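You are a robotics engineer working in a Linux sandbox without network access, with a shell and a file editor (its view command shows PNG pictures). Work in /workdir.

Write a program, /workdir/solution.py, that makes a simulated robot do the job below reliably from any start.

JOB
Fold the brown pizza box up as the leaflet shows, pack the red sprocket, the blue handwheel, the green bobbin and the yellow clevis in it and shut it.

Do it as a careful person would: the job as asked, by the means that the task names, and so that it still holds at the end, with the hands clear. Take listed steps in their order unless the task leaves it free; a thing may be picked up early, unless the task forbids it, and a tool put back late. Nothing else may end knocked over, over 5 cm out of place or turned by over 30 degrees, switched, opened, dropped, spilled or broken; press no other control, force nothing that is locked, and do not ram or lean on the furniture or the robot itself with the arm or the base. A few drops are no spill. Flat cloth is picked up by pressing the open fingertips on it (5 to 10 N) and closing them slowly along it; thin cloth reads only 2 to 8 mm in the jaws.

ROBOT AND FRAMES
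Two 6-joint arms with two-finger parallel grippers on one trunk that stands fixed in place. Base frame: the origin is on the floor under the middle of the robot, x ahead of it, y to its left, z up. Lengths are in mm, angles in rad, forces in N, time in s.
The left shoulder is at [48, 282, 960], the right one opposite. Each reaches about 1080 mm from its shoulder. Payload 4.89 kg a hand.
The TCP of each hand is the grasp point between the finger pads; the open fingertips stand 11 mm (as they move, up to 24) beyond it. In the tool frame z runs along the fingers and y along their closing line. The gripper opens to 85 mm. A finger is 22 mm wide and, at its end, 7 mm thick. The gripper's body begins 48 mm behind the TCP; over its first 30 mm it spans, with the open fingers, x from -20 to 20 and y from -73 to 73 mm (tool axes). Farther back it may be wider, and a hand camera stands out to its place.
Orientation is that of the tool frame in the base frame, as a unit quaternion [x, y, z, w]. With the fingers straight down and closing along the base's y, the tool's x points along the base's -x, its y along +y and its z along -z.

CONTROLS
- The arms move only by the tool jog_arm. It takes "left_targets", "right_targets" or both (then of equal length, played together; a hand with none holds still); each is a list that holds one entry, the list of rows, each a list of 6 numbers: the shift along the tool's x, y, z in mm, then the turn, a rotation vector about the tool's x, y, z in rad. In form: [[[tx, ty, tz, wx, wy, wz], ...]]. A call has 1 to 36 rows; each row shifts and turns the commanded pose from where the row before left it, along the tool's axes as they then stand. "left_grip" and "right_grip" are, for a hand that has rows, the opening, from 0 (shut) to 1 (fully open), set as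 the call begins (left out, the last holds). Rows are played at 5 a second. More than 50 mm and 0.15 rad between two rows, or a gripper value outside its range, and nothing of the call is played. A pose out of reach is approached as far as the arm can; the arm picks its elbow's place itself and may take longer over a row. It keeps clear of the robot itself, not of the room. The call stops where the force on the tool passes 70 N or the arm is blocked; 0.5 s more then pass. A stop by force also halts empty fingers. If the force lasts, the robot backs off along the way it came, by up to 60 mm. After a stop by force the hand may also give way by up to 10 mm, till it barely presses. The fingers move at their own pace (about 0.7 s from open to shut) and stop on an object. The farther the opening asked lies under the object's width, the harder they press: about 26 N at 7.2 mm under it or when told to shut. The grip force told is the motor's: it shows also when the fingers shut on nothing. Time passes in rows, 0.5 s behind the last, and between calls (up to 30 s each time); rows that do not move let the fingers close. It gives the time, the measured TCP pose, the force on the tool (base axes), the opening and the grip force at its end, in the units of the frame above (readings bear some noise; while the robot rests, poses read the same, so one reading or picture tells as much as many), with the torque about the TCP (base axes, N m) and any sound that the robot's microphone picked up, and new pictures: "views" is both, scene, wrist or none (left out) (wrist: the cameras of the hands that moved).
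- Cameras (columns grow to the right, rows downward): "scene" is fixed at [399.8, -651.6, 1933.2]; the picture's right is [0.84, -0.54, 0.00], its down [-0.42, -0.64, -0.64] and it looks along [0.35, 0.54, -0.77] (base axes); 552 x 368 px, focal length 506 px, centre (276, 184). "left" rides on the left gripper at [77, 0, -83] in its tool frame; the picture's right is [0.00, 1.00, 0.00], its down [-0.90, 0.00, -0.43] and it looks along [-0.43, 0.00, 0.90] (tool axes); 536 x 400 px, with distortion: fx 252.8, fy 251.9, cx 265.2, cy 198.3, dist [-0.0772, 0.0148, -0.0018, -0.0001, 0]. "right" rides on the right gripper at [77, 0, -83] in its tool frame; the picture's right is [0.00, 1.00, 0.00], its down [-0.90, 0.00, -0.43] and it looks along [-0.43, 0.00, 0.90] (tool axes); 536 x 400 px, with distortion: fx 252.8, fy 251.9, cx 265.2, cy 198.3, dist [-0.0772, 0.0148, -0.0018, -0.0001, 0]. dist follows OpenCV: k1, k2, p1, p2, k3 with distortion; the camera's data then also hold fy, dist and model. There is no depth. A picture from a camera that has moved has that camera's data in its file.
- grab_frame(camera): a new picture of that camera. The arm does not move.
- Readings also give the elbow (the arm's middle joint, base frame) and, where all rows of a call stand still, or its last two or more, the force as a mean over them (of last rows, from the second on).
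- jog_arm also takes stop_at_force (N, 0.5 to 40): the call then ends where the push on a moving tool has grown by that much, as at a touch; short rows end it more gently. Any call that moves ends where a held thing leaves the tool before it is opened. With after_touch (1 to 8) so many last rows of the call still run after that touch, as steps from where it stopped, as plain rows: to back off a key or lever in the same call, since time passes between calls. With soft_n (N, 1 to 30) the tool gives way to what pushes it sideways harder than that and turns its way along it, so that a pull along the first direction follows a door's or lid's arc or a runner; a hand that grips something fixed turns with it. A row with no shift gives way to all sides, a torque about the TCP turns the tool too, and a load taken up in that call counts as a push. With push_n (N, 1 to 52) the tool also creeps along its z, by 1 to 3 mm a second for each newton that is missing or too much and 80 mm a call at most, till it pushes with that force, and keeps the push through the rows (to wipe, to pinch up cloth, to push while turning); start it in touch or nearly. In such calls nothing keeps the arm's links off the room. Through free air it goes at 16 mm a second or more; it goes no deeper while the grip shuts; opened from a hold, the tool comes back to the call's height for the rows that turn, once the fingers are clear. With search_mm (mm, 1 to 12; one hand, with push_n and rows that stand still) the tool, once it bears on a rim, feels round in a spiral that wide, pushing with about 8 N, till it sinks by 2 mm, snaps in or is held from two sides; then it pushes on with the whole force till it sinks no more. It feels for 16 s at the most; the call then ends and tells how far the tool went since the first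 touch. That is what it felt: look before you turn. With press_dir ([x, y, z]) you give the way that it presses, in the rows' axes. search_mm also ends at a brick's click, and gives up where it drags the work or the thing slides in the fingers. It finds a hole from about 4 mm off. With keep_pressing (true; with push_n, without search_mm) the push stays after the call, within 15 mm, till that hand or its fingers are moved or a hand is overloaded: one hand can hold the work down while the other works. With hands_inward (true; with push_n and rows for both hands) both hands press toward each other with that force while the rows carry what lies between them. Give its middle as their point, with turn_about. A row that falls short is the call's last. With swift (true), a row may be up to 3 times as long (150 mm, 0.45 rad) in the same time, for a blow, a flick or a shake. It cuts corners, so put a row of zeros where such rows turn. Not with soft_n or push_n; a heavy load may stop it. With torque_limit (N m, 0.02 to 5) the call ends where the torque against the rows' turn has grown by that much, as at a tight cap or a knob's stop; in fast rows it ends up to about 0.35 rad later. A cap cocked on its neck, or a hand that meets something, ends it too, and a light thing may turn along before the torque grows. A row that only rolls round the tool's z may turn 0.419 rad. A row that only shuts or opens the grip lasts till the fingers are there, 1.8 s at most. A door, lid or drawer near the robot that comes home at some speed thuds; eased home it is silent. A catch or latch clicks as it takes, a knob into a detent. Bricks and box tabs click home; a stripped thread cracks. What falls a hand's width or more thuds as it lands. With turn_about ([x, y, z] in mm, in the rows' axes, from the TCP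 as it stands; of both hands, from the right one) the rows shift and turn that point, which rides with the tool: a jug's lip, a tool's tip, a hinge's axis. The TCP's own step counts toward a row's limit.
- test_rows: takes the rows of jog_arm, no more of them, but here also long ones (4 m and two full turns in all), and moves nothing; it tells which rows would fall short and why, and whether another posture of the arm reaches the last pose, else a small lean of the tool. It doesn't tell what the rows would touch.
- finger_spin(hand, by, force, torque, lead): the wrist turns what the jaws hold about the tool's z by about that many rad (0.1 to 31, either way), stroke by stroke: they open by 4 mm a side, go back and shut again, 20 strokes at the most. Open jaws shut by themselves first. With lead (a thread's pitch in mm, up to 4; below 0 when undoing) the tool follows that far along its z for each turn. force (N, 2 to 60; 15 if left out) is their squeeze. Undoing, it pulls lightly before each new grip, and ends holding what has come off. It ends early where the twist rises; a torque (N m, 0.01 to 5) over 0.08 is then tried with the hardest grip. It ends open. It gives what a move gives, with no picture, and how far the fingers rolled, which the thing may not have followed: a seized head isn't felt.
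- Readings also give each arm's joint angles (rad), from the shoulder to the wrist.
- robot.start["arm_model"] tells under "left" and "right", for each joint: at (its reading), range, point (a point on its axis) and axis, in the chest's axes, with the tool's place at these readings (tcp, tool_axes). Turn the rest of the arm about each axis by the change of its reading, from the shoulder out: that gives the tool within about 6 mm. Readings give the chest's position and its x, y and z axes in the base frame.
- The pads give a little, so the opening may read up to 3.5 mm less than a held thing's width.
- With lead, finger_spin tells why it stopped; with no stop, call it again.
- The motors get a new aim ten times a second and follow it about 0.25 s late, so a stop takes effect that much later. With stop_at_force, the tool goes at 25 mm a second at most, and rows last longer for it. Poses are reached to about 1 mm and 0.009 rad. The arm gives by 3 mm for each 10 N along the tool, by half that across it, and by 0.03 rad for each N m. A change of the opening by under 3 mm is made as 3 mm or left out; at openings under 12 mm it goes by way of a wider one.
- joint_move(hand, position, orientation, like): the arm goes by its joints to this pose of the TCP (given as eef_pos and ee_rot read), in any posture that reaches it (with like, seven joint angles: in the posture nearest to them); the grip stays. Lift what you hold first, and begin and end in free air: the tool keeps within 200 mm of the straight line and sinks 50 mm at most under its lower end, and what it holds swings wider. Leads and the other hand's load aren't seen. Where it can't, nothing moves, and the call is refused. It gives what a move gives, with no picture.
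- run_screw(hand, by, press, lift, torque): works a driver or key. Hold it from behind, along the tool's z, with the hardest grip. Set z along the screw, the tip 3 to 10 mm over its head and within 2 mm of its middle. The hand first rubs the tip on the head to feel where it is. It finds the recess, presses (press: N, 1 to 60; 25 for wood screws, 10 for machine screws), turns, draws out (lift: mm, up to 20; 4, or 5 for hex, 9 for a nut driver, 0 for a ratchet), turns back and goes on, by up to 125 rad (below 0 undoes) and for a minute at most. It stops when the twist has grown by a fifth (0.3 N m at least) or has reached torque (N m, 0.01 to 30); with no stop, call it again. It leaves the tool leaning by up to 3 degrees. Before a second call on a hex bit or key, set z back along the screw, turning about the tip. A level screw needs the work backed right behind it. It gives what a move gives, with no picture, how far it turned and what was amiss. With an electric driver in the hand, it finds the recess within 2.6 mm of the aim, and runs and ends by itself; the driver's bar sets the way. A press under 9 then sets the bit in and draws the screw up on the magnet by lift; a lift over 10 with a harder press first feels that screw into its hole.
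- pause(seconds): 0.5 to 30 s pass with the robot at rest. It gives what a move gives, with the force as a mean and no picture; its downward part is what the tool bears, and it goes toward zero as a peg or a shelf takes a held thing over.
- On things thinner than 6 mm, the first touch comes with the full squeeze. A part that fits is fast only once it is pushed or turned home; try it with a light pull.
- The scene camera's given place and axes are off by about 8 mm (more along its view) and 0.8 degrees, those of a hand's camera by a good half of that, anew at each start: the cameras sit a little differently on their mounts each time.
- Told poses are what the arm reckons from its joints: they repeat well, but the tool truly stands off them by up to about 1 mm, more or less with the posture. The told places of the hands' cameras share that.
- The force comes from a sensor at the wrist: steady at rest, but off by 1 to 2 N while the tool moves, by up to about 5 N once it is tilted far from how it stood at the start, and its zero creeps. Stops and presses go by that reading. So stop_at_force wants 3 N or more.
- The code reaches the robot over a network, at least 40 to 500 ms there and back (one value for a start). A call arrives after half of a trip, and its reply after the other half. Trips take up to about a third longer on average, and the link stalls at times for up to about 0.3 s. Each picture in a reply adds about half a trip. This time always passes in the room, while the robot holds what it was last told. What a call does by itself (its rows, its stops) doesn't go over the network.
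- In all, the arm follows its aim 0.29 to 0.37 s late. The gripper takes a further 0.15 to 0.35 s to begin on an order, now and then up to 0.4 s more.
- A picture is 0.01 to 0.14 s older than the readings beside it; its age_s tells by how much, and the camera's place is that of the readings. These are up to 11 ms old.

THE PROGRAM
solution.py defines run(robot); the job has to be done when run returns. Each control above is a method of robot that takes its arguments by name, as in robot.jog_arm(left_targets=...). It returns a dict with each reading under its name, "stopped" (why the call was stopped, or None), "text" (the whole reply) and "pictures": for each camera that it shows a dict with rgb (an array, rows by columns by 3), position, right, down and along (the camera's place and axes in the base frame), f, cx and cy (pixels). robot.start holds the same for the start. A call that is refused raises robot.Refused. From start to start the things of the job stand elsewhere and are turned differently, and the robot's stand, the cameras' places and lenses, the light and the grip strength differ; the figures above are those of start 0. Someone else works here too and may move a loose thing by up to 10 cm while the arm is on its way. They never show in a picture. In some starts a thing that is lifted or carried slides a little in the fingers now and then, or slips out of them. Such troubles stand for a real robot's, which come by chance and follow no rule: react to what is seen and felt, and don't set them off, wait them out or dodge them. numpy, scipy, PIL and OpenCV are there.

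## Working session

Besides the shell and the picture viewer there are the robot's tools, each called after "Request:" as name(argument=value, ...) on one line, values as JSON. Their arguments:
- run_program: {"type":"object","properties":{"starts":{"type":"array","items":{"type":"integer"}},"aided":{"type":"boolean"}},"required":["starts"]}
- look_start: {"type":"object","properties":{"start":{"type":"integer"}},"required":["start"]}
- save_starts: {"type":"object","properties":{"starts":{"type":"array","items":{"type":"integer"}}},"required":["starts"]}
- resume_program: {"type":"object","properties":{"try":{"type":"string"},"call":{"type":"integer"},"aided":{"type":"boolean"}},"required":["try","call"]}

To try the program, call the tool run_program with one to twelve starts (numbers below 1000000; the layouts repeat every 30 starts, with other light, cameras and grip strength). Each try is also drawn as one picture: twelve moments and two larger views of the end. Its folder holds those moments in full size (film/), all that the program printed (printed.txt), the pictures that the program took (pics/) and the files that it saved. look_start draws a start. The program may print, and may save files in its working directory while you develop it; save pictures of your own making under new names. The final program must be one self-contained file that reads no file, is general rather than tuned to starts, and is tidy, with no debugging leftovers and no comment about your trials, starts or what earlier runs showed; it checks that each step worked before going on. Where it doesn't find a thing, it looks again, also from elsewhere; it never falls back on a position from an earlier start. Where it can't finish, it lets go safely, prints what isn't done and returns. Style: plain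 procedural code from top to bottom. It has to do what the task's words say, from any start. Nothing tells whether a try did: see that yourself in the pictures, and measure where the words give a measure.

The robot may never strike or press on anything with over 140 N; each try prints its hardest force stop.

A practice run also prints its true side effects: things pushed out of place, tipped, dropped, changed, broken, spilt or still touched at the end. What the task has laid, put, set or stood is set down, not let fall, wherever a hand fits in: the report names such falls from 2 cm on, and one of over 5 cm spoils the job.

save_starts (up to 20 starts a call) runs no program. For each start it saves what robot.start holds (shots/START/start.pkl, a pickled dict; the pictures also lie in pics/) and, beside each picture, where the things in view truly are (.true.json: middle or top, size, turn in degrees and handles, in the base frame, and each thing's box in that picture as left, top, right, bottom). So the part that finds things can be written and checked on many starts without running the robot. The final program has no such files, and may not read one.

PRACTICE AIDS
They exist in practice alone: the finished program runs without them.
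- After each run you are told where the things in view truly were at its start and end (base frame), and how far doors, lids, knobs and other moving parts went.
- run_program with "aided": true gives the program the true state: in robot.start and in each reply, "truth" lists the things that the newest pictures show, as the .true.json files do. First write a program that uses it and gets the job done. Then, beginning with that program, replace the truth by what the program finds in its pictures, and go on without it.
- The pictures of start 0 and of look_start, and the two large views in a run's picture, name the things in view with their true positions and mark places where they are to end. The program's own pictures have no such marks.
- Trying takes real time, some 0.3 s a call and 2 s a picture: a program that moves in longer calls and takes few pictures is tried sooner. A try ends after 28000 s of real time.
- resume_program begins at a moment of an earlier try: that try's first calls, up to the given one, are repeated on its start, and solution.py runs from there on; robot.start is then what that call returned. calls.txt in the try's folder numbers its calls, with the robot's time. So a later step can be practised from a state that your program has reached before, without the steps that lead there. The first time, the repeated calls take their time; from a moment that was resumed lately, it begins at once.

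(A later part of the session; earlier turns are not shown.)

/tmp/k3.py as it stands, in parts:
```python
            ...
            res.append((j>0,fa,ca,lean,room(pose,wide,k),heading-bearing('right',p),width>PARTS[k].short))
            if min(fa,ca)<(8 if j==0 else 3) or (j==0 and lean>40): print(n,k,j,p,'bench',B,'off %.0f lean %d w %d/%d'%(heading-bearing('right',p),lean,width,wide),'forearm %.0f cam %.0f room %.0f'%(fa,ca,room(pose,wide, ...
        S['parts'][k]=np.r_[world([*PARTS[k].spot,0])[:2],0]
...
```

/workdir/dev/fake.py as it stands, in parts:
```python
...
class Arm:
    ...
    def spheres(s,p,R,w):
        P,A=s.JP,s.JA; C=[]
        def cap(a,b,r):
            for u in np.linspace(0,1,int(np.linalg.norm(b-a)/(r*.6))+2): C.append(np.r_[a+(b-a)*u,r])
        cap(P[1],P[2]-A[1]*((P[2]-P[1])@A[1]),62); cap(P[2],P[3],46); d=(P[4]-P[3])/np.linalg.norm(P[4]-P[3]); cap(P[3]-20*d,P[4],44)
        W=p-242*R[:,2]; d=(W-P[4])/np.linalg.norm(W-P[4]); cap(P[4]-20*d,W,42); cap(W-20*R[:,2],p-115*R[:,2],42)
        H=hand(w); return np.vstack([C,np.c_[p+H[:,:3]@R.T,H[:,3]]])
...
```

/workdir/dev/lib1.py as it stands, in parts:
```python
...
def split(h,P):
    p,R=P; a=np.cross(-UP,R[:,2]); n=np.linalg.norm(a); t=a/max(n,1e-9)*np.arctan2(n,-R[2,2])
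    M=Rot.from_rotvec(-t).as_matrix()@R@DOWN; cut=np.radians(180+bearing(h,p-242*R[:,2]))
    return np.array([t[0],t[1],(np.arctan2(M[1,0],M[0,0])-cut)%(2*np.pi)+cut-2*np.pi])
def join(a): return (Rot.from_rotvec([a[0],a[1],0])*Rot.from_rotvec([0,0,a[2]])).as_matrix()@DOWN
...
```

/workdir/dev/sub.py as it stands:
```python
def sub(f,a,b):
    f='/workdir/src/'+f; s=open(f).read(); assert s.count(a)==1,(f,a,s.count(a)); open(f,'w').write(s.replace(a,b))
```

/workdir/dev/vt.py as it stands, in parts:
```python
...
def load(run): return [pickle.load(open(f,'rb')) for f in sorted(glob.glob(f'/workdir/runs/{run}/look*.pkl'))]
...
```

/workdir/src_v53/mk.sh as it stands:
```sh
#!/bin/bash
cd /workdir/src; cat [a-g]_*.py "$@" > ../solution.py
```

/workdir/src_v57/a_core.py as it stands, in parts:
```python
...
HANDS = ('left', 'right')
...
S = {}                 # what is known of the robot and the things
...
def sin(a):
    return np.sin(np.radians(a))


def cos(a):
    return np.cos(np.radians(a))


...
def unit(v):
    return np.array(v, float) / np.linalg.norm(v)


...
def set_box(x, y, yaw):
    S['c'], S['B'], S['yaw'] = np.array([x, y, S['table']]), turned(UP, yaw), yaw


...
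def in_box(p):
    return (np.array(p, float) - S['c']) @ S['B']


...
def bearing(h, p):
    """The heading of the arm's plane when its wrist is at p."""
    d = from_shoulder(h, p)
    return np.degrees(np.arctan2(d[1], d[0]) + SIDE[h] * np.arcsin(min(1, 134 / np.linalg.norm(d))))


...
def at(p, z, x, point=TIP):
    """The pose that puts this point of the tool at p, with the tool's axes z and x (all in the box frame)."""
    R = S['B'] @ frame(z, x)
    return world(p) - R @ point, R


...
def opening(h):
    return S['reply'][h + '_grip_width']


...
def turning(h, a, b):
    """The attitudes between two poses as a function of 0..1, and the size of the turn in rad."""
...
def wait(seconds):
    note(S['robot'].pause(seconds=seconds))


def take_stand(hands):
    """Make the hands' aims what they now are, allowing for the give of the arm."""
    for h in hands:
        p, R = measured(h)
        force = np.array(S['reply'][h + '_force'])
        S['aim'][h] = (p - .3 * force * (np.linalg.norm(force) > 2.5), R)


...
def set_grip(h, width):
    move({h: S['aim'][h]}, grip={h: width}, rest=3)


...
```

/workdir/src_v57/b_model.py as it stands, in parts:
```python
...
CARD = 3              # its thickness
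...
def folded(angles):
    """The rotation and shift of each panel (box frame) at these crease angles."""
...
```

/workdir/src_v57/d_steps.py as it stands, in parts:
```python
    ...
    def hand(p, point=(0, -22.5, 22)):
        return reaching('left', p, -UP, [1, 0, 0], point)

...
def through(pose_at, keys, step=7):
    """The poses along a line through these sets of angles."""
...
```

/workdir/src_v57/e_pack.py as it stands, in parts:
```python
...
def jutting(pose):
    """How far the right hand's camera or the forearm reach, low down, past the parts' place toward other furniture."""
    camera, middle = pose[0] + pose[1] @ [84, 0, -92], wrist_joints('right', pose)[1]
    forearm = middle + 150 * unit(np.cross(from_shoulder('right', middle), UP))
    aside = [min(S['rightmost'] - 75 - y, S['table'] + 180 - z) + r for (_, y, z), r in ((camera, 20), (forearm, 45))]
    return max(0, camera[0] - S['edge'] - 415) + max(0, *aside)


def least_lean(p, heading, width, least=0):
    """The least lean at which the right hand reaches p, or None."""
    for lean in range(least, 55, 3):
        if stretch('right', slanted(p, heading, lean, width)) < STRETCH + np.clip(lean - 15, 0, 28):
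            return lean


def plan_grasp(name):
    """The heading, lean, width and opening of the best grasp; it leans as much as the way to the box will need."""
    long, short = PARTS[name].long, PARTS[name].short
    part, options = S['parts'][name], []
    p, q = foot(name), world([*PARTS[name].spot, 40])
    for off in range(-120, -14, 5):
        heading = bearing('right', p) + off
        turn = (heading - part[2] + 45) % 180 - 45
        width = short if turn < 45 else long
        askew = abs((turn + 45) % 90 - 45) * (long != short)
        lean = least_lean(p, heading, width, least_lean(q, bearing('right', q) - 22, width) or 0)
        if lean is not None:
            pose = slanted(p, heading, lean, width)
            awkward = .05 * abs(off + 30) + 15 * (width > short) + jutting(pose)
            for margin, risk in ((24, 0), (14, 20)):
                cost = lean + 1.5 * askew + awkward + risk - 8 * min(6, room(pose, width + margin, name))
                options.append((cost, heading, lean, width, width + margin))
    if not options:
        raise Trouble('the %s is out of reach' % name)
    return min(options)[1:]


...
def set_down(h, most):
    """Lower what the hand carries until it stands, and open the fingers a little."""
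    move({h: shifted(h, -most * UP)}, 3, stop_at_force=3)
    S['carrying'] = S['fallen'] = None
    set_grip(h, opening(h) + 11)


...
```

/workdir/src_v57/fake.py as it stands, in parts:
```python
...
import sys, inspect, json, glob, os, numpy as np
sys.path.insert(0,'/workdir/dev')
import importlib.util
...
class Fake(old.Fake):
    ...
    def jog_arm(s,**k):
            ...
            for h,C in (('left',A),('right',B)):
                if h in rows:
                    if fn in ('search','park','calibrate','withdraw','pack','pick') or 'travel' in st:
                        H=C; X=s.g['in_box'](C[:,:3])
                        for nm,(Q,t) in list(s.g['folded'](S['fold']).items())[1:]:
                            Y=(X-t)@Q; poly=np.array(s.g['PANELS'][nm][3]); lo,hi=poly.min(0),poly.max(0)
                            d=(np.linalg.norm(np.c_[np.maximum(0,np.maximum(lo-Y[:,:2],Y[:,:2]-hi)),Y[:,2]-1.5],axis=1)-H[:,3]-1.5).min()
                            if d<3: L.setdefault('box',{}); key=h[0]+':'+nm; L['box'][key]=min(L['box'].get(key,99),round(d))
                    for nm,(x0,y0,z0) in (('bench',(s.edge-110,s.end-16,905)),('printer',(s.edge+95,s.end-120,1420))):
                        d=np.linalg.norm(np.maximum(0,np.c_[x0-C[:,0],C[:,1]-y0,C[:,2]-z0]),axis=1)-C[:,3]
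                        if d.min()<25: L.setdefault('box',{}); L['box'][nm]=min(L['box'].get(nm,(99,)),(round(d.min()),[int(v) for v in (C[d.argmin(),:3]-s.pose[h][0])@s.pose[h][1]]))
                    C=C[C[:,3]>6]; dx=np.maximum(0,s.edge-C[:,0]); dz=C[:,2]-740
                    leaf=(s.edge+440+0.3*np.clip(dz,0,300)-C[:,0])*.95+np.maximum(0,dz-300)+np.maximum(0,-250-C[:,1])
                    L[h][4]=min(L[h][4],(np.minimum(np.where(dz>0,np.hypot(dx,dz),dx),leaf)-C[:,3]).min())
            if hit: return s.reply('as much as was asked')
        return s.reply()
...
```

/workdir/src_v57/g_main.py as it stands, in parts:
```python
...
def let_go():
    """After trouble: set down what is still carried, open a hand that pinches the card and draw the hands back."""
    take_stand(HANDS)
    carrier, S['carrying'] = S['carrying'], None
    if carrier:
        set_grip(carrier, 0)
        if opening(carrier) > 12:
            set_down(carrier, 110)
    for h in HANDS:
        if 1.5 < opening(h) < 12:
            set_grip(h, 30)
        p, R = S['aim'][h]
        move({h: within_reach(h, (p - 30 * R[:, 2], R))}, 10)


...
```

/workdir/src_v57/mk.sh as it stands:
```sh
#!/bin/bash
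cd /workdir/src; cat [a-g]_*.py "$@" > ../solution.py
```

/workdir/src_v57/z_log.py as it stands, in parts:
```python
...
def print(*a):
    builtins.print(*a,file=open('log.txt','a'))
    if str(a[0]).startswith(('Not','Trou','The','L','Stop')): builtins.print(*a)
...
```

```bash
cd /workdir/src; python3 - <<'E'
import sys; sys.path.insert(0,'/workdir/dev')
from sub import sub
sub('e_pack.py','''((camera, 20), (forearm, 45))]''','''((camera, 20), (forearm, 62))]''')
sub('e_pack.py','''15 * (width > short) + jutting(pose)''','''15 * (width > short) + 3 * jutting(pose)''')
E
python3 /tmp/k3.py 8
```

```text
0 red sprocket 3 [1032. -329.    0.] bench -450 off -20 lean 24 w 50/74 forearm -14 cam 86 room 69
0 red sprocket 4 [ 958. -361.    0.] bench -450 off -15 lean 24 w 50/74 forearm -15 cam 55 room 86
5 yellow clevis 0 [ 984.   13. -122.] bench -350 off -30 lean 42 w 47/71 forearm 205 cam 343 room 34
5 yellow clevis 1 [ 986.   87. -122.] out of reach
7 red sprocket 4 [ 688. -399.    0.] bench -500 off -25 lean 21 w 50/74 forearm -1 cam 55 room 122
7 red sprocket 5 [ 639. -399.    0.] bench -500 off -25 lean 21 w 50/74 forearm 0 cam 55 room 156
7 red sprocket 6 [ 623. -407.    0.] bench -500 off -15 lean 21 w 50/74 forearm -4 cam 52 room 179
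10 red sprocket 4 [ 857. -445.    0.] bench -500 off -120 lean 21 w 50/74 forearm 52 cam 2 room 97
12 red sprocket 3 [ 948. -414.    0.] bench -500 off -15 lean 21 w 50/74 forearm -6 cam 48 room 44
13 yellow clevis 3 [ 835. -351.   19.] bench -400 off -15 lean 0 w 26/50 forearm 42 cam -1 room 357
14 red sprocket 3 [ 787. -378.    0.] bench -450 off -15 lean 21 w 50/74 forearm -5 cam 34 room 62
14 red sprocket 4 [ 753. -360.    0.] bench -450 off -15 lean 21 w 50/74 forearm -5 cam 53 room 44
14 red sprocket 6 [ 709. -364.    0.] bench -450 off -15 lean 21 w 50/74 forearm -5 cam 48 room 44
15 red sprocket 3 [ 687. -228.    0.] bench -350 off -25 lean 21 w 50/74 forearm -1 cam 86 room 78
15 red sprocket 6 [ 623. -230.    0.] bench -350 off -20 lean 21 w 50/74 forearm -2 cam 88 room 134
16 green bobbin 3 [ 756. -400.    0.] bench -450 off -15 lean 9 w 40/64 forearm 26 cam 0 room 166
17 red sprocket 0 [1003. -400.    0.] bench -550 off -65 lean 42 w 50/74 forearm 118 cam 135 room 70
17 red sprocket 2 [1039. -455.    0.] bench -550 off -25 lean 27 w 50/74 forearm -19 cam 58 room 84
17 red sprocket 6 [ 933. -460.    0.] bench -550 off -30 lean 24 w 50/74 forearm -9 cam 45 room 41
19 red sprocket 2 [ 927. -334.    0.] bench -400 off -15 lean 21 w 50/74 forearm -6 cam 31 room 100
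19 red sprocket 3 [ 968. -319.    0.] bench -400 off -15 lean 21 w 50/74 forearm -6 cam 47 room 74
20 green bobbin 7 [ 727. -387.    0.] bench -450 off -30 lean 9 w 40/64 forearm 28 cam -0 room 149
23 red sprocket 5 [ 811. -398.    0.] bench -450 off -40 lean 33 w 50/74 forearm -28 cam 20 room 81
28 red sprocket 4 [ 648. -224.    0.] bench -350 off -30 lean 21 w 50/74 forearm 2 cam 88 room 35
28 red sprocket 7 [ 748. -230.    0.] bench -350 off -25 lean 21 w 50/74 forearm -2 cam 84 room 50
29 red sprocket 1 [ 685. -349.    0.] bench -450 off -20 lean 21 w 50/74 forearm -3 cam 61 room 98
29 red sprocket 5 [ 677. -356.    0.] bench -450 off -15 lean 21 w 50/74 forearm -5 cam 57 room 110
0 117 fore [17. 17. 22. 25. 27.] cam [14. 18. 23. 30. 48.] lean [ 9. 27. 42.] room [7. 8. 8. 8. 9.] off [-120.  -65.  -30.] long 11.0
1 653 fore [-28. -19. -15. -14.  -9.] cam [-1. -0.  0.  2.  4.] lean [ 9. 27. 51.] room [2. 5. 6. 6. 6.] off [-120.  -80.  -30.] long 78.0
```

```bash
cd /workdir; python3 - <<'E'
import glob,re,json,numpy as np
EN=json.load(open('src/ends.json')); n=0
for f in sorted(glob.glob('runs/05[167]_*/log.txt')):
    last={}; n+=1; s=int(f.split('start')[1].split('/')[0])
    for l in open(f):
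        if l.startswith('    parts'):
            for c,q,x,y in re.findall(r'(\w) ([\d.]+) \[ *(-?\d+) +(-?\d+)\]',l):
                p=np.array([int(x),int(y)])
                if c in last and 25<np.linalg.norm(p-last[c])<130 and last[c][1]<80: print(f[5:-8],c,last[c],p,p-last[c],'table end',EN[s%30])
                last[c]=p
print(n)
E
```

```text
051_start524 b [ 743 -184] [ 791 -103] [48 81] table end -434
051_start555 y [854 -64] [805 -43] [-49  21] table end -334
051_start586 y [ 918 -188] [ 862 -236] [-56 -48] table end -434
051_start650 y [ 945 -283] [ 942 -212] [-3 71] table end -434
056_start1013 y [1062 -187] [1006 -120] [-56  67] table end -434
056_start897 b [ 871 -207] [ 806 -170] [-65  37] table end -334
056_start959 y [ 911 -197] [ 829 -116] [-82  81] table end -434
057_start1180 b [ 684 -227] [ 772 -236] [88 -9] table end -484
057_start1250 y [ 938 -272] [ 937 -300] [ -1 -28] table end -434
057_start1250 b [ 848 -274] [ 758 -293] [-90 -19] table end -434
36
```

```bash
cd /workdir/src; python3 - <<'E'
import sys; sys.path.insert(0,'/workdir/dev')
from sub import sub
sub('e_pack.py','''it leans as much as the way to the box will need."""''','''it leans about as much as the way to the box will need."""''')
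sub('e_pack.py','''    for off in range(-120, -14, 5):
''','''    for off, less in [(off, less) for off in range(-120, -14, 5) for less in (0, 12)]:
''')
sub('e_pack.py','''        lean = least_lean(p, heading, width, least_lean(q, bearing('right', q) - 22, width) or 0)
''','''        needed = least_lean(q, bearing('right', q) - 22, width) or 0
        lean = least_lean(p, heading, width, max(0, needed - less))
''')
sub('e_pack.py','''cost = lean + 1.5 * askew''','''cost = abs(lean - needed) + 1.5 * askew''')
E
sed -i "s/room %.0f'%(fa,ca,room(pose,wide,k)))/room %.0f'%(fa,ca,room(pose,wide,k)))\n            if j==0 and k[0]=='r': LL.append((n,round(heading-bearing('right',p)),lean))/; s/^rng=/LL=[]; rng=/" /tmp/k3.py; echo "print(LL)" >> /tmp/k3.py; python3 /tmp/k3.py 8
```

```text
0 red sprocket 3 [1032. -329.    0.] bench -450 off -20 lean 24 w 50/74 forearm -14 cam 86 room 69
0 red sprocket 4 [ 958. -361.    0.] bench -450 off -15 lean 24 w 50/74 forearm -15 cam 55 room 86
5 yellow clevis 0 [ 984.   13. -122.] bench -350 off -30 lean 42 w 47/71 forearm 205 cam 343 room 34
5 yellow clevis 1 [ 986.   87. -122.] out of reach
7 red sprocket 4 [ 688. -399.    0.] bench -500 off -25 lean 21 w 50/74 forearm -1 cam 55 room 122
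7 red sprocket 5 [ 639. -399.    0.] bench -500 off -25 lean 21 w 50/74 forearm 0 cam 55 room 156
7 red sprocket 6 [ 623. -407.    0.] bench -500 off -15 lean 21 w 50/74 forearm -4 cam 52 room 179
10 red sprocket 4 [ 857. -445.    0.] bench -500 off -120 lean 21 w 50/74 forearm 52 cam 2 room 97
12 red sprocket 3 [ 948. -414.    0.] bench -500 off -15 lean 21 w 50/74 forearm -6 cam 48 room 44
13 yellow clevis 3 [ 835. -351.   19.] bench -400 off -15 lean 0 w 26/50 forearm 42 cam -1 room 357
14 red sprocket 3 [ 787. -378.    0.] bench -450 off -15 lean 21 w 50/74 forearm -5 cam 34 room 62
14 red sprocket 4 [ 753. -360.    0.] bench -450 off -15 lean 21 w 50/74 forearm -5 cam 53 room 44
14 red sprocket 6 [ 709. -364.    0.] bench -450 off -15 lean 21 w 50/74 forearm -5 cam 48 room 44
15 red sprocket 3 [ 687. -228.    0.] bench -350 off -25 lean 21 w 50/74 forearm -1 cam 86 room 78
15 red sprocket 6 [ 623. -230.    0.] bench -350 off -20 lean 21 w 50/74 forearm -2 cam 88 room 134
16 green bobbin 3 [ 756. -400.    0.] bench -450 off -15 lean 9 w 40/64 forearm 26 cam 0 room 166
17 red sprocket 0 [1003. -400.    0.] bench -550 off -65 lean 42 w 50/74 forearm 118 cam 135 room 70
17 red sprocket 2 [1039. -455.    0.] bench -550 off -25 lean 27 w 50/74 forearm -19 cam 58 room 84
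17 red sprocket 6 [ 933. -460.    0.] bench -550 off -30 lean 24 w 50/74 forearm -9 cam 45 room 41
19 red sprocket 2 [ 927. -334.    0.] bench -400 off -15 lean 21 w 50/74 forearm -6 cam 31 room 100
19 red sprocket 3 [ 968. -319.    0.] bench -400 off -15 lean 21 w 50/74 forearm -6 cam 47 room 74
20 green bobbin 7 [ 727. -387.    0.] bench -450 off -30 lean 9 w 40/64 forearm 28 cam -0 room 149
23 red sprocket 5 [ 811. -398.    0.] bench -450 off -40 lean 33 w 50/74 forearm -28 cam 20 room 81
29 red sprocket 1 [ 685. -349.    0.] bench -450 off -20 lean 21 w 50/74 forearm -3 cam 61 room 98
29 red sprocket 5 [ 677. -356.    0.] bench -450 off -15 lean 21 w 50/74 forearm -5 cam 57 room 110
0 117 fore [17. 17. 18. 22. 25.] cam [14. 18. 23. 30. 48.] lean [ 9. 27. 42.] room [7. 8. 8. 8. 9.] off [-120.  -65.  -30.] long 11.0
1 653 fore [-28. -19. -15. -14.  -9.] cam [-1. -0.  0.  2.  4.] lean [ 9. 26. 51.] room [2. 5. 6. 6. 6.] off [-120.  -80.  -30.] long 78.0
[(0, -60, 21), (1, -65, 39), (2, -60, 21), (3, -60, 21), (4, -30, 33), (5, -45, 21), (6, -40, 21), (7, -55, 21), (8, -60, 21), (9, -60, 21), (10, -60, 21), (12, -60, 21), (14, -60, 21), (15, -60, 21), (16, -30, 21), (17, -65, 42), (18, -30, 21), (19, -50, 18), (20, -30, 21), (21, -55, 21), (22, -50, 24), (23, -85, 33), (24, -60, 21), (25, -35, 21), (26, -60, 21), (27, -55, 21), (28, -60, 21), (29, -55, 21)]
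```

```bash
cd /workdir/src; python3 - <<'E'
import sys; sys.path.insert(0,'/workdir/dev')
from sub import sub
sub('e_pack.py','''    return max(0, camera[0] - S['edge'] - 415) + max(0, *aside)
''','''    return np.maximum(0, [camera[0] - S['edge'] - 415, *aside]) @ [1, 1, 3]
''')
sub('e_pack.py','''15 * (width > short) + 3 * jutting(pose)''','''15 * (width > short) + jutting(pose)''')
E
python3 /tmp/k3.py 8
```

```text
0 red sprocket 3 [1032. -329.    0.] bench -450 off -20 lean 24 w 50/74 forearm -14 cam 86 room 69
5 yellow clevis 0 [ 984.   13. -122.] bench -350 off -30 lean 42 w 47/71 forearm 205 cam 343 room 34
5 yellow clevis 1 [ 986.   87. -122.] out of reach
10 red sprocket 4 [ 857. -445.    0.] bench -500 off -120 lean 21 w 50/74 forearm 52 cam 2 room 97
13 yellow clevis 3 [ 835. -351.   19.] bench -400 off -65 lean 0 w 47/71 forearm 40 cam -52 room 375
16 green bobbin 3 [ 756. -400.    0.] bench -450 off -15 lean 9 w 40/64 forearm 26 cam 0 room 166
17 red sprocket 0 [1003. -400.    0.] bench -550 off -65 lean 42 w 50/74 forearm 118 cam 135 room 70
17 red sprocket 2 [1039. -455.    0.] bench -550 off -15 lean 24 w 50/74 forearm -16 cam 59 room 85
20 green bobbin 7 [ 727. -387.    0.] bench -450 off -30 lean 9 w 40/64 forearm 28 cam -0 room 149
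0 117 fore [17. 17. 18. 22. 25.] cam [14. 18. 23. 24. 30.] lean [ 9. 27. 42.] room [7. 8. 8. 8. 9.] off [-120.  -67.  -30.] long 10.0
1 653 fore [-16. -14.  12.  13.  13.] cam [-52.  -0.   0.   2.   4.] lean [ 9. 24. 51.] room [2. 5. 6. 6. 6.] off [-120.  -85.  -30.] long 76.0
[(0, -60, 21), (1, -65, 39), (2, -60, 21), (3, -60, 21), (4, -30, 33), (5, -45, 21), (6, -40, 21), (7, -55, 21), (8, -60, 21), (9, -60, 21), (10, -60, 21), (12, -60, 21), (14, -60, 21), (15, -60, 21), (16, -30, 21), (17, -65, 42), (18, -30, 21), (19, -50, 18), (20, -30, 21), (21, -55, 21), (22, -50, 24), (23, -85, 33), (24, -60, 21), (25, -35, 21), (26, -60, 21), (27, -55, 21), (28, -60, 21), (29, -55, 21)]
```

```bash
cd /workdir/src; python3 - <<'E'
import sys; sys.path.insert(0,'/workdir/dev')
from sub import sub
sub('e_pack.py','''    return np.maximum(0, [camera[0] - S['edge'] - 415, *aside]) @ [1, 1, 3]
''','''    return np.maximum(0, [camera[0] - S['edge'] - 415, *aside]).sum()
''')
sub('e_pack.py','''15 * (width > short) + jutting(pose)''','''15 * (width > short) + 3 * jutting(pose)''')
sub('g_main.py','''    """After trouble: set down what is still carried, open a hand that pinches the card and draw the hands back."""
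    take_stand(HANDS)
    carrier, S['carrying'] = S['carrying'], None
    if carrier:
        set_grip(carrier, 0)
        if opening(carrier) > 12:
            set_down(carrier, 110)
    for h in HANDS:
        if 1.5 < opening(h) < 12:
            set_grip(h, 30)
''','''    """After trouble: set down what a hand still holds, open a hand that pinches the card and draw the hands back."""
    S['carrying'] = None
    wait(1)
    take_stand(HANDS)
    for h in HANDS:
        if 1.5 < opening(h) < 12:
            set_grip(h, 30)
        elif opening(h) >= 12 and S['reply'][h + '_finger_force'] > 5:
            set_down(h, 110)
''')
E
python3 /tmp/k3.py 8; grep -n "carrying" [a-g]_*.py; cat f_shut.py; cat b_model.py
```

```text
0 red sprocket 3 [1032. -329.    0.] bench -450 off -20 lean 24 w 50/74 forearm -14 cam 86 room 69
5 yellow clevis 0 [ 984.   13. -122.] bench -350 off -30 lean 42 w 47/71 forearm 205 cam 343 room 34
5 yellow clevis 1 [ 986.   87. -122.] out of reach
10 red sprocket 4 [ 857. -445.    0.] bench -500 off -120 lean 21 w 50/74 forearm 52 cam 2 room 97
13 yellow clevis 3 [ 835. -351.   19.] bench -400 off -15 lean 0 w 26/50 forearm 42 cam -1 room 357
16 green bobbin 3 [ 756. -400.    0.] bench -450 off -15 lean 9 w 40/64 forearm 26 cam 0 room 166
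17 red sprocket 0 [1003. -400.    0.] bench -550 off -65 lean 42 w 50/74 forearm 118 cam 135 room 70
17 red sprocket 2 [1039. -455.    0.] bench -550 off -25 lean 27 w 50/74 forearm -19 cam 58 room 84
20 green bobbin 7 [ 727. -387.    0.] bench -450 off -30 lean 9 w 40/64 forearm 28 cam -0 room 149
0 117 fore [17. 17. 18. 22. 25.] cam [14. 18. 23. 30. 48.] lean [ 9. 27. 42.] room [7. 8. 8. 8. 9.] off [-120.  -65.  -30.] long 11.0
1 653 fore [-19. -14.   7.  11.  11.] cam [-1. -0.  0.  2.  4.] lean [ 9. 24. 51.] room [2. 5. 6. 6. 6.] off [-120.  -80.  -30.] long 78.0
[(0, -60, 21), (1, -65, 39), (2, -60, 21), (3, -60, 21), (4, -30, 33), (5, -45, 21), (6, -40, 21), (7, -55, 21), (8, -60, 21), (9, -60, 21), (10, -60, 21), (12, -60, 21), (14, -60, 21), (15, -60, 21), (16, -30, 21), (17, -65, 42), (18, -30, 21), (19, -50, 18), (20, -30, 21), (21, -55, 21), (22, -50, 24), (23, -85, 33), (24, -60, 21), (25, -35, 21), (26, -60, 21), (27, -55, 21), (28, -60, 21), (29, -55, 21)]
a_core.py:238:        if 'left the tool' in stop and not S['carrying']:
e_pack.py:148:    S['carrying'] = S['fallen'] = None
e_pack.py:178:        S['carrying'], S['fallen'] = h, name
e_pack.py:197:    S['carrying'], S['fallen'] = 'right', name
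g_main.py:7:    S['carrying'] = None
g_main.py:121:    S.update(robot=robot, heard='', table=740., span=(500, 1150), parts={}, carrying=None, fallen=None, locked=False, flush=False,


# ---------------------------------------------------------------- shutting

def fingertip_corners(y, z):
    return np.array([(x, y + np.sign(y) * thick, z) for x in (-11, 11) for thick in (0, 7)])


def fork(back, lid, gap, width, depth, lean):
    """The open left hand with its inner finger on the lid's outside, depth from the lid's front, and its outer
    finger in the direction gap from there: position, rotation and the outer fingertip's corners (box frame)."""
    Q, t = folded({'back': back, 'lid': lid})['lid']
    slope = max(back + lid, 90 - lean)
    outside = np.array([0, sin(slope), -cos(slope)])
    spot = Q @ [0, PANELS['flap'][1][1], 0] + t - depth * np.array([0, cos(slope), sin(slope)])
    y, z = unit(gap), np.array([0, -sin(lean), -cos(lean)])
    z = unit(z - y * (z @ y))
    R = np.column_stack([np.cross(y, z), y, z])
    inner = fingertip_corners(-width / 2, tip_length(width)) @ R.T
    p = spot - inner[(inner @ outside).argmin()]
    return p, R, p + fingertip_corners(width / 2, tip_length(width)) @ R.T


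def lower_lid():
    """Bring the lid over the tray and lower it with both wings pushed in, so that they slide inside the sides."""
    def at_wings(back, lid, out):
        slope = back + lid
        p, R, corners = fork(back, lid, [79, -23, -19], 85, np.interp(slope, [40, 110, 122, 158], [18, 30, 32, 50]),
                             np.interp(slope, [30, 90], [15, 0]))
        x, y, z = corners[corners[:, 0].argmin()]
        return {'left': (world(p + [81.5 + out - x, 0, 0]), S['B'] @ R),
                'right': reaching('right', [-84.5 - out, y, z], [tan(15), 0, -1], [-1, 0, 0], (-11, 0, 24))}

    def both(keys):
        return {h: [at_wings(*key)[h] for key in keys] for h in HANDS}
    start = (min(S['fold']['back'] - 10, 88), S['fold']['lid'])
    hold_down('right', [-50, -93, 50], 22, 0, force=18)
    travel({'left': moved(at_wings(*start, 24)['left'], [0, 25, 0])}, 270, {'left': 85})
    keys = [start] + [key for key in [(60, 4), (88, 12)] if sum(key) > sum(start)] + [(91, 31)]
    move({'left': through(lambda back, lid: at_wings(back, lid, 24)['left'], keys)}, 20, rest=1)
    wait(5)
    lift(['right'], 30)
    beside = at_wings(91, 31, 35)['right']
    move({'right': [shifted('right', [-70, 0, 40]), moved(beside, [-20, 0, 0]), beside]}, 25)
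    move(both([(91, 31, 24), (91, 31, 0)]), 4, rest=2)
    move(both([(91, lid, 0) for lid in range(38, 69, 6)]), 6, rest=2)
    move(both([(91, 68, 16)]), 4, rest=2)


def tuck_flap():
    """With the right hand behind the box, push the flap in and lower the lid until the flap is inside the front wall."""
    def behind(y):
        return reaching('right', [-10, y, 36], [tan(5), -tan(15), -1], [0, 1, 0], (-11, 0, 11))

    def at_flap(lid, out, up=0):
        p, R, corners = fork(90, lid, [56, -36, -22], 70, 25, -2)
        x, y, _ = corners[corners[:, 1].argmax()]
        return world(p + [52 - x, 96.5 - 183 * sin(lid) - out - y, up]), S['B'] @ R
    travel({'right': behind(115), 'left': at_flap(S['fold']['lid'], 25, 25)}, grip={'right': 85, 'left': 70})
    move({'right': behind(95)}, 4)
    set_box(*world([0, -3, 0])[:2], S['yaw'])
    move({'left': at_flap(71, 22)}, 5, rest=1)
    move({'left': at_flap(71, 0)}, 4, rest=1)
    move({'left': [at_flap(lid, 0) for lid in (75, 78, 81)]}, 3, rest=1)
    move({'left': [at_flap(81, 12, 3), at_flap(81, 12, 45)]}, 6)
    move({'right': behind(115)}, 10)


def press_lid():
    """Press the lid flush: the fingertips lie across its front edge and end on the front wall."""
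    park('right')
    travel({'left': reaching('left', [0, -84, 100], -UP, [0, 1, 0])}, grip={'left': 0})
    move({'left': shifted('left', [0, 0, -52])}, 3, stop_at_force=7)
    S['flush'] = in_box(fingertip('left'))[2] < 55.5
    wait(5)


# ---------------------------------------------------------------- the box

def mirrored(half):
    return half + [(-x, y) for x, y in half[::-1]]


def blank():
    """The panels of the blank: name -> (parent, a point on the crease, the crease's axis, flat outline)."""
    panels = {
        'floor': (None, None, None, mirrored([(91.5, -96.5), (91.5, 96.5)])),
        'front': ('floor', (0, -96.5), (-1, 0), mirrored([(91, -96.5), (91, -145.5)])),
        'top': ('front', (0, -145.5), (-1, 0), mirrored([(88, -145.5), (88, -152.2)])),
        'inner': ('top', (0, -152.2), (-1, 0), mirrored([(88.2, -152.2), (85.6, -200)])),
        'back': ('floor', (0, 96.5), (1, 0), mirrored([(91, 96.5), (91, 145.6)])),
        'lid': ('back', (0, 145.6), (1, 0), mirrored([(86.8, 145.6), (86.8, 328.6)])),
        'flap': ('lid', (0, 328.6), (1, 0), mirrored([(82, 328.6), (71, 368.6)]))}
    for h, s in SIDE.items():
        for name, parent, (x, y), axis, outline in (
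                ('side', 'floor', (91.5, 0), (0, -s),
                 [(91.5, -93.2), (140.1, -93.2), (140.1, 93.2), (91.5, 93.2)]),
                ('front ear', h + ' side', (0, -93.2), (-1, 0),
                 [(93.5, -93.2), (93.5, -152.5), (127, -152.5), (138.2, -139.5), (138.2, -93.2)]),
                ('back ear', h + ' side', (0, 93.2), (1, 0),
                 [(93.5, 93.2), (93.5, 149), (127, 149), (138.2, 136.5), (138.2, 93.2)]),
                ('wing', 'lid', (86.8, 0), (0, -s),
                 [(86.8, 150.5), (104, 160), (119, 178), (127.7, 200), (127.7, 305), (86.8, 321)])):
            panels[h + ' ' + name] = (parent, (s * x, y), axis, [(s * u, v) for u, v in outline])
    return panels


PANELS = blank()
CREASES = [name for name in PANELS if name != 'floor']
CARD = 3              # its thickness
OVERHANG = 112        # the table's edge lies this far behind the middle of the floor while the tray is folded


def folded(angles):
    """The rotation and shift of each panel (box frame) at these crease angles."""
    placed = {'floor': (np.eye(3), np.zeros(3))}
    for name, (parent, point, axis, _) in PANELS.items():
        if parent:
            R, t = placed[parent]
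            Q, hinge = turned([*axis, 0], angles.get(name, 0)), np.array([*point, CARD / 2])
            placed[name] = (R @ Q, R @ (hinge - Q @ hinge) + t)
    return placed


def distance_from_blank(p, centre, yaw):
    """How far a point of the table lies from the flat blank at this place."""
    q = tuple((np.r_[np.subtract(p[:2], centre[:2]), 0] @ turned(UP, yaw))[:2])
    return -max(cv2.pointPolygonTest(np.float32(panel[3]), q, True) for panel in PANELS.values())
```

```bash
cd /workdir/src; sed -i 's/(s.edge-110,s.end-16,905)/(s.edge-110,s.end-16,905)/; s/d=np.linalg.norm(np.maximum(0,np.c_\[x0-C\[:,0\],C\[:,1\]-y0,C\[:,2\]-z0\]),axis=1)-C\[:,3\]/d=np.linalg.norm(np.maximum(0,np.c_[x0-C[:,0],C[:,1]-y0,C[:,2]-z0]),axis=1)-C[:,3]-15*(C[:,3]>43)/' fake.py; sed -i 's/cap(P\[3\]-20\*d,P\[4\],44)/cap(P[3]-35*d,P[4],44)/' ../dev/fake.py; ./mk.sh; (python3 fake.py $(seq 0 2 29) > /tmp/f0.txt 2>&1 &  python3 fake.py $(seq 1 2 29) > /tmp/f1.txt 2>&1; wait) ; cat /tmp/f0.txt /tmp/f1.txt | cut -c1-220
```

```text
== start 0 edge 639 box [751. 170.] rows 3069
== start 2 edge 584 box [745 170] rows 3138
   folding the right wing fold_wing gap 71  l j7 0.91 err 0 jump 0.09 room 30; r j4 0.47 err 0 jump 0.20 room 117; {'bench': (6, [-120, -115, -334])}
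== start 4 edge 680 box [792. 170.] rows 3155
== start 6 edge 584 box [745 170] rows 3204
   packing the green bobbin pick gap 342  r j6 0.46 err 0 jump 0.14 room 37; {'bench': (16, [84, 5, -94])}
   packing the green bobbin pack gap 295  r j6 0.31 err 0 jump 0.11 room 54; {'bench': (16, [84, 5, -94])}
== start 8 edge 584 box [745 170] rows 3245
== start 10 edge 629 box [741. 170.] rows 3183
   packing the red sprocket pick gap 342  r j7 0.94 err 0 jump 0.08 room 33; {'bench': (15, [94, 156, -189])}
== start 12 edge 629 box [741. 170.] rows 3150
== start 14 edge 584 box [745 170] rows 3214
== start 16 edge 584 box [745 170] rows 3137
   packing the green bobbin pick gap 342  r j6 0.46 err 0 jump 0.14 room 37; {'bench': (22, [84, 6, -94])}
   packing the green bobbin pack gap 295  r j6 0.31 err 0 jump 0.11 room 54; {'bench': (22, [84, 6, -94])}
== start 18 edge 584 box [745 170] rows 3198
== start 20 edge 629 box [741. 170.] rows 3072
   packing the green bobbin pick gap 342  r j6 0.46 err 0 jump 0.14 room 37; {'bench': (12, [84, 5, -94])}
   packing the green bobbin pack gap 296  r j6 0.31 err 0 jump 0.09 room 54; {'bench': (12, [84, 5, -94])}
== start 22 edge 639 box [751. 170.] rows 3115
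== start 24 edge 584 box [745 170] rows 3225
   folding the right wing fold_wing gap 71  l j7 0.91 err 0 jump 0.09 room 30; r j4 0.47 err 0 jump 0.20 room 117; {'bench': (6, [-120, -115, -334])}
   packing the red sprocket pick gap 342  r j2 0.94 err 0 jump 0.10 room 33; {'bench': (14, [94, 156, -189])}
== start 26 edge 584 box [745 170] rows 3134
   folding the right wing fold_wing gap 71  l j7 0.91 err 0 jump 0.09 room 30; r j4 0.47 err 0 jump 0.20 room 117; {'bench': (6, [-120, -115, -334])}
== start 28 edge 584 box [745 170] rows 3173
    park gap 153  l j3 0.82 err 0 jump 0.05 room 236; r j3 0.79 err 0 jump 0.12 room 250; {'printer': (6, [158, 84, -304])}
   sliding the box park gap 132  r j3 0.79 err 0 jump 0.12 room 250; {'printer': (6, [158, 84, -304])}
   sliding the box withdraw gap 97  l j3 0.94 err 0 jump 0.17 room 77; r j3 0.67 err 0 jump 0.12 room 250; {'printer': (6, [158, 84, -304])}
   folding the right wing fold_wing gap 71  l j7 0.91 err 0 jump 0.09 room 30; r j4 0.47 err 0 jump 0.20 room 117; {'bench': (6, [-120, -115, -334])}
== start 1 edge 629 box [741. 170.] rows 3088
== start 3 edge 584 box [745 170] rows 3219
   folding the right wing fold_wing gap 71  l j7 0.91 err 0 jump 0.09 room 30; r j4 0.47 err 0 jump 0.20 room 117; {'bench': (6, [-120, -115, -334])}
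== start 5 edge 584 box [745 170] rows 3112
   folding the right wing fold_wing gap 71  l j7 0.91 err 0 jump 0.09 room 30; r j4 0.47 err 0 jump 0.20 room 117; {'bench': (6, [-120, -115, -334])}
== start 7 edge 584 box [745 170] rows 3248
== start 9 edge 584 box [745 170] rows 3242
    park gap 150  l j3 0.84 err 0 jump 0.05 room 236; r j3 0.78 err 0 jump 0.11 room 250; {'printer': (-3, [158, 87, -302])}
    calibrate gap 197  l j3 0.94 err 0 jump 0.12 room 236; r j3 0.62 err 0 jump 0.14 room 250; {'printer': (23, [170, 64, -297])}
   sliding the box park gap 132  r j3 0.78 err 0 jump 0.12 room 250; {'printer': (-3, [158, 87, -302])}
   sliding the box withdraw gap 97  l j3 0.94 err 0 jump 0.16 room 77; r j3 0.67 err 0 jump 0.13 room 250; {'printer': (-3, [158, 87, -302])}
   folding the right wing fold_wing gap 71  l j7 0.91 err 0 jump 0.09 room 30; r j4 0.47 err 0 jump 0.20 room 117; {'bench': (6, [-120, -115, -334])}
   packing the blue handwheel pick gap 342  r j6 0.46 err 0 jump 0.14 room 36; {'printer': (21, [-2, 189, -228])}
   packing the blue handwheel pack gap 228  r j6 0.31 err 0 jump 0.07 room 53; {'printer': (21, [-2, 189, -228])}
== start 11 edge 584 box [745. 272.] rows 3272
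   packing the yellow clevis pick gap 342  r j3 0.66 err 0 jump 0.12 room 35; {'bench': (24, [65, 175, -208])}
== start 13 edge 639 box [751. 170.] rows 3107
   packing the yellow clevis pick gap 342  r j6 0.17 err 0 jump 0.15 room 38; {'printer': (22, [-54, 182, -242])}
   packing the yellow clevis pack gap 289  r j6 0.17 err 0 jump 0.08 room 55; {'printer': (22, [-54, 182, -242])}
== start 15 edge 584 box [745 170] rows 3206
   folding the right wing fold_wing gap 71  l j7 0.91 err 0 jump 0.09 room 30; r j4 0.47 err 0 jump 0.20 room 117; {'bench': (6, [-120, -115, -334])}
== start 17 edge 639 box [751. 170.] rows 3103
== start 19 edge 584 box [745 170] rows 3179
== start 21 edge 584 box [745 170] rows 3165
== start 23 edge 680 box [792. 170.] rows 3101
== start 25 edge 584 box [745 170] rows 3131
   folding the right wing fold_wing gap 71  l j7 0.91 err 0 jump 0.09 room 30; r j4 0.47 err 0 jump 0.20 room 117; {'bench': (6, [-120, -115, -334])}
   packing the blue handwheel pick gap 342  r j6 0.55 err 0 jump 0.14 room 36; {'printer': (8, [14, 189, -226])}
   packing the blue handwheel pack gap 228  r j6 0.31 err 0 jump 0.07 room 53; {'printer': (8, [14, 189, -226])}
== start 27 edge 584 box [745 170] rows 3165
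   folding the right wing fold_wing gap 71  l j7 0.91 err 0 jump 0.09 room 30; r j4 0.47 err 0 jump 0.20 room 117; {'bench': (6, [-120, -115, -334])}
== start 29 edge 584 box [745 170] rows 3240
```

```bash
cd /workdir/src; cat > /tmp/k4.py <<'E'
import sys; sys.path.insert(0,'/workdir/dev')
import numpy as np,glob,fake as old
from scipy.spatial.transform import Rotation as Rot
np.set_printoptions(precision=0,suppress=True,linewidth=200)
g={}; exec(''.join(open(f).read() for f in sorted(glob.glob('/workdir/src/[a-g]_*.py'))),g); S=g['S']; globals().update({k:v for k,v in g.items() if not k.startswith('__')})
S['table']=740
for yaw,y,ang in ((90,170,38),(94,163,38),(86,163,38),(90,170,42)):
    set_box(745,y,yaw); s=-1; name='right wing'; spot=(s*106,255); out=(s*cos(ang),sin(ang)); camera=(-s,0)
    def holding(back, lid, angle, away=0):
        R, t = folded({'back': back, 'lid': lid, name: angle})[name]
        return at(R @ (np.array([*spot, CARD / 2]) + away * np.array([*out, 0])) + t, -R @ [*out, 0], R @ [*camera, 0])
    a=old.Arm('right'); print(yaw,y,ang)
    for k in ((34,0,0,55),(34,0,-8,55),(34,0,0,0),(34,0,-8,0),(36,3,30,0)):
        p,R=holding(*k)
        if k==(34,0,0,55):
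            att,_=turning('right',(a.t,a.R0),(p,R))
            for u in np.linspace(0,1,30): a.ik(a.t+(p-a.t)*u,att(u))
        a.ik(p,R); print('  ',k,p,'mid',a.JP[4],'fore',a.JP[3],'elbow',a.JP[2],round(a.err))
E
python3 /tmp/k4.py
```

```text
90 170 38
   (34, 0, 0, 55) [477.   2. 857.] mid [ 312. -202.  850.] fore [ 350. -323.  850.] elbow [ 362. -319. 1242.] 0
   (34, 0, -8, 55) [470.   3. 848.] mid [ 303. -196.  814.] fore [ 344. -316.  814.] elbow [ 388. -302. 1203.] 0
   (34, 0, 0, 0) [505.  45. 838.] mid [ 343. -161.  830.] fore [ 391. -279.  830.] elbow [ 368. -288. 1222.] 0
   (34, 0, -8, 0) [502.  45. 834.] mid [ 337. -155.  800.] fore [ 387. -272.  800.] elbow [ 385. -273. 1192.] 0
   (36, 3, 30, 0) [524.  50. 863.] mid [ 391. -145.  976.] fore [ 438. -264.  976.] elbow [ 266. -331. 1321.] 0
94 163 38
   (34, 0, 0, 55) [489. -24. 857.] mid [ 330. -232.  854.] fore [ 354. -356.  854.] elbow [ 368. -354. 1246.] 0
   (34, 0, -8, 55) [483. -23. 848.] mid [ 323. -228.  816.] fore [ 349. -353.  816.] elbow [ 399. -342. 1204.] 0
   (34, 0, 0, 0) [514.  22. 838.] mid [ 360. -190.  833.] fore [ 397. -312.  833.] elbow [ 377. -318. 1224.] 0
   (34, 0, -8, 0) [511.  22. 834.] mid [ 355. -186.  801.] fore [ 394. -307.  801.] elbow [ 397. -306. 1193.] 0
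   (36, 3, 30, 0) [533.  28. 863.] mid [ 406. -167.  982.] fore [ 445. -288.  982.] elbow [ 264. -347. 1325.] 0
86 163 38
   (34, 0, 0, 55) [466.  14. 857.] mid [ 293. -182.  849.] fore [ 340. -300.  849.] elbow [ 354. -295. 1240.] 0
   (34, 0, -8, 55) [459.  15. 848.] mid [ 283. -175.  813.] fore [ 334. -291.  813.] elbow [ 376. -272. 1202.] 0
   (34, 0, 0, 0) [497.  55. 838.] mid [ 326. -143.  829.] fore [ 381. -257.  829.] elbow [ 359. -268. 1220.] 0
   (34, 0, -8, 0) [494.  56. 834.] mid [ 318. -136.  799.] fore [ 377. -248.  799.] elbow [ 374. -250. 1191.] 0
   (36, 3, 30, 0) [516.  59. 863.] mid [ 376. -134.  971.] fore [ 427. -250.  971.] elbow [ 264. -323. 1320.] 0
90 170 42
   (34, 0, 0, 55) [473.   5. 860.] mid [ 298. -190.  860.] fore [ 342. -309.  860.] elbow [ 347. -307. 1252.] 0
   (34, 0, -8, 55) [467.   6. 851.] mid [ 289. -184.  826.] fore [ 336. -302.  826.] elbow [ 372. -287. 1216.] 0
   (34, 0, 0, 0) [504.  46. 839.] mid [ 331. -151.  839.] fore [ 383. -267.  839.] elbow [ 357. -279. 1230.] 0
   (34, 0, -8, 0) [501.  47. 835.] mid [ 324. -145.  810.] fore [ 379. -260.  810.] elbow [ 372. -263. 1202.] 0
   (36, 3, 30, 0) [523.  51. 864.] mid [ 379. -137.  977.] fore [ 430. -253.  977.] elbow [ 261. -326. 1323.] 0
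```

```bash
cd /workdir/src; cat > /tmp/k4.py <<'E'
import sys; sys.path.insert(0,'/workdir/dev')
import numpy as np,glob,fake as old
np.set_printoptions(precision=0,suppress=True,linewidth=200)
g={}; exec(''.join(open(f).read() for f in sorted(glob.glob('/workdir/src/[a-g]_*.py'))),g); S=g['S']; globals().update({k:v for k,v in g.items() if not k.startswith('__')})
S['table']=740
for ang,x0 in ((38,745),(44,745),(48,745),(38,735),(44,735)):
  out_=[]
  for yaw,y,dx in ((90,170,0),(92.1,170.6,-3),(93,166,3),(95,163,7)):
    set_box(x0+dx,y,yaw); s=-1; name='right wing'; spot=(s*106,255); out=(s*cos(ang),sin(ang)); camera=(-s,0)
    def holding(back, lid, angle, away=0):
        R, t = folded({'back': back, 'lid': lid, name: angle})[name]
        return at(R @ (np.array([*spot, CARD / 2]) + away * np.array([*out, 0])) + t, -R @ [*out, 0], R @ [*camera, 0])
    a=old.Arm('right'); p,R=holding(34,0,0,55); att,_=turning('right',(a.t,a.R0),(p,R))
    for u in np.linspace(0,1,30): a.ik(a.t+(p-a.t)*u,att(u))
    best=(999,); lid=999
    for i,(p,R) in enumerate([(p+[0,0,z],R) for z in (0,50,100,140,100,50,0)]+[holding(34,0,0,-7)]+through(holding,[(34,0,0),(40,8,118)],4)):
        a.ik(p,R); P=a.JP; d=unit(P[3]-P[4]); C=np.array([P[3]+d*u for u in (0,20,40)])
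        D=np.linalg.norm(np.maximum(0,np.c_[480-C[:,0],C[:,1]+350,C[:,2]-902]),axis=1).min(); best=min(best,(round(D),i))
    H=old.hand(3); Q,t=folded({'back':40,'lid':8})['lid']; Y=(in_box(p+H[:,:3]@R.T)-t)@Q
    m=(np.abs(Y[:,0])<87+H[:,3])&(Y[:,1]<369+H[:,3])&(H[:,2]<-10)
    out_.append(best)
  print(ang,x0,out_,'hand over lid',(Y[m,2]-3-H[m,3]).min().round())
E
python3 /tmp/k4.py; grep -h "right wing" ../runs/05[167]_*/log.txt | grep folding | sed 's/.*\[//; s/\].*//' | sort -k3 -n | awk '{printf "(%s %s %s) ",$1,$2,$3}'
```

```text
38 745 [(66, 12), (61, 12), (54, 12), (48, 12)] hand over lid 27.0
44 745 [(85, 12), (77, 12), (69, 12), (60, 12)] hand over lid 24.0
48 745 [(98, 12), (90, 11), (81, 11), (70, 11)] hand over lid 21.0
38 735 [(73, 12), (68, 12), (62, 12), (56, 12)] hand over lid 27.0
44 735 [(91, 12), (84, 12), (76, 12), (68, 12)] hand over lid 24.0
(Trouble while folding) (741.7 170. 88.3) (756.1 167.1 88.6) (807.1 168.7 89.) (741.9 169. 89.5) (754.9 172.5 89.5) (743.6 169.4 89.7) (752.1 175. 89.8) (742. 169.9 90.) (753.1 173.6 90.1) (742.2 171.2 90.2) (742.7 170.5 90.3) (740.8 169.4 90.5) (743. 170.1 90.5) (743. 171. 90.6) (753.1 167. 90.6) (757.6 172.9 90.6) (741.4 169.3 90.7) (740.4 170.1 91.3) (806.8 170.8 91.5) (743.5 169.6 91.8) (742.7 171.1 92.) (742.4 170.1 92.2) (743.4 170.2 92.7) (741.6 271. 92.9) (742. 169. 448.) (741.3 168.4 448.2) (755.2 168. 448.5) (803.5 167.7 449.) (740.7 170.9 449.2) (741.1 169.6 449.4) (755.7 166.9 450.6) 
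```

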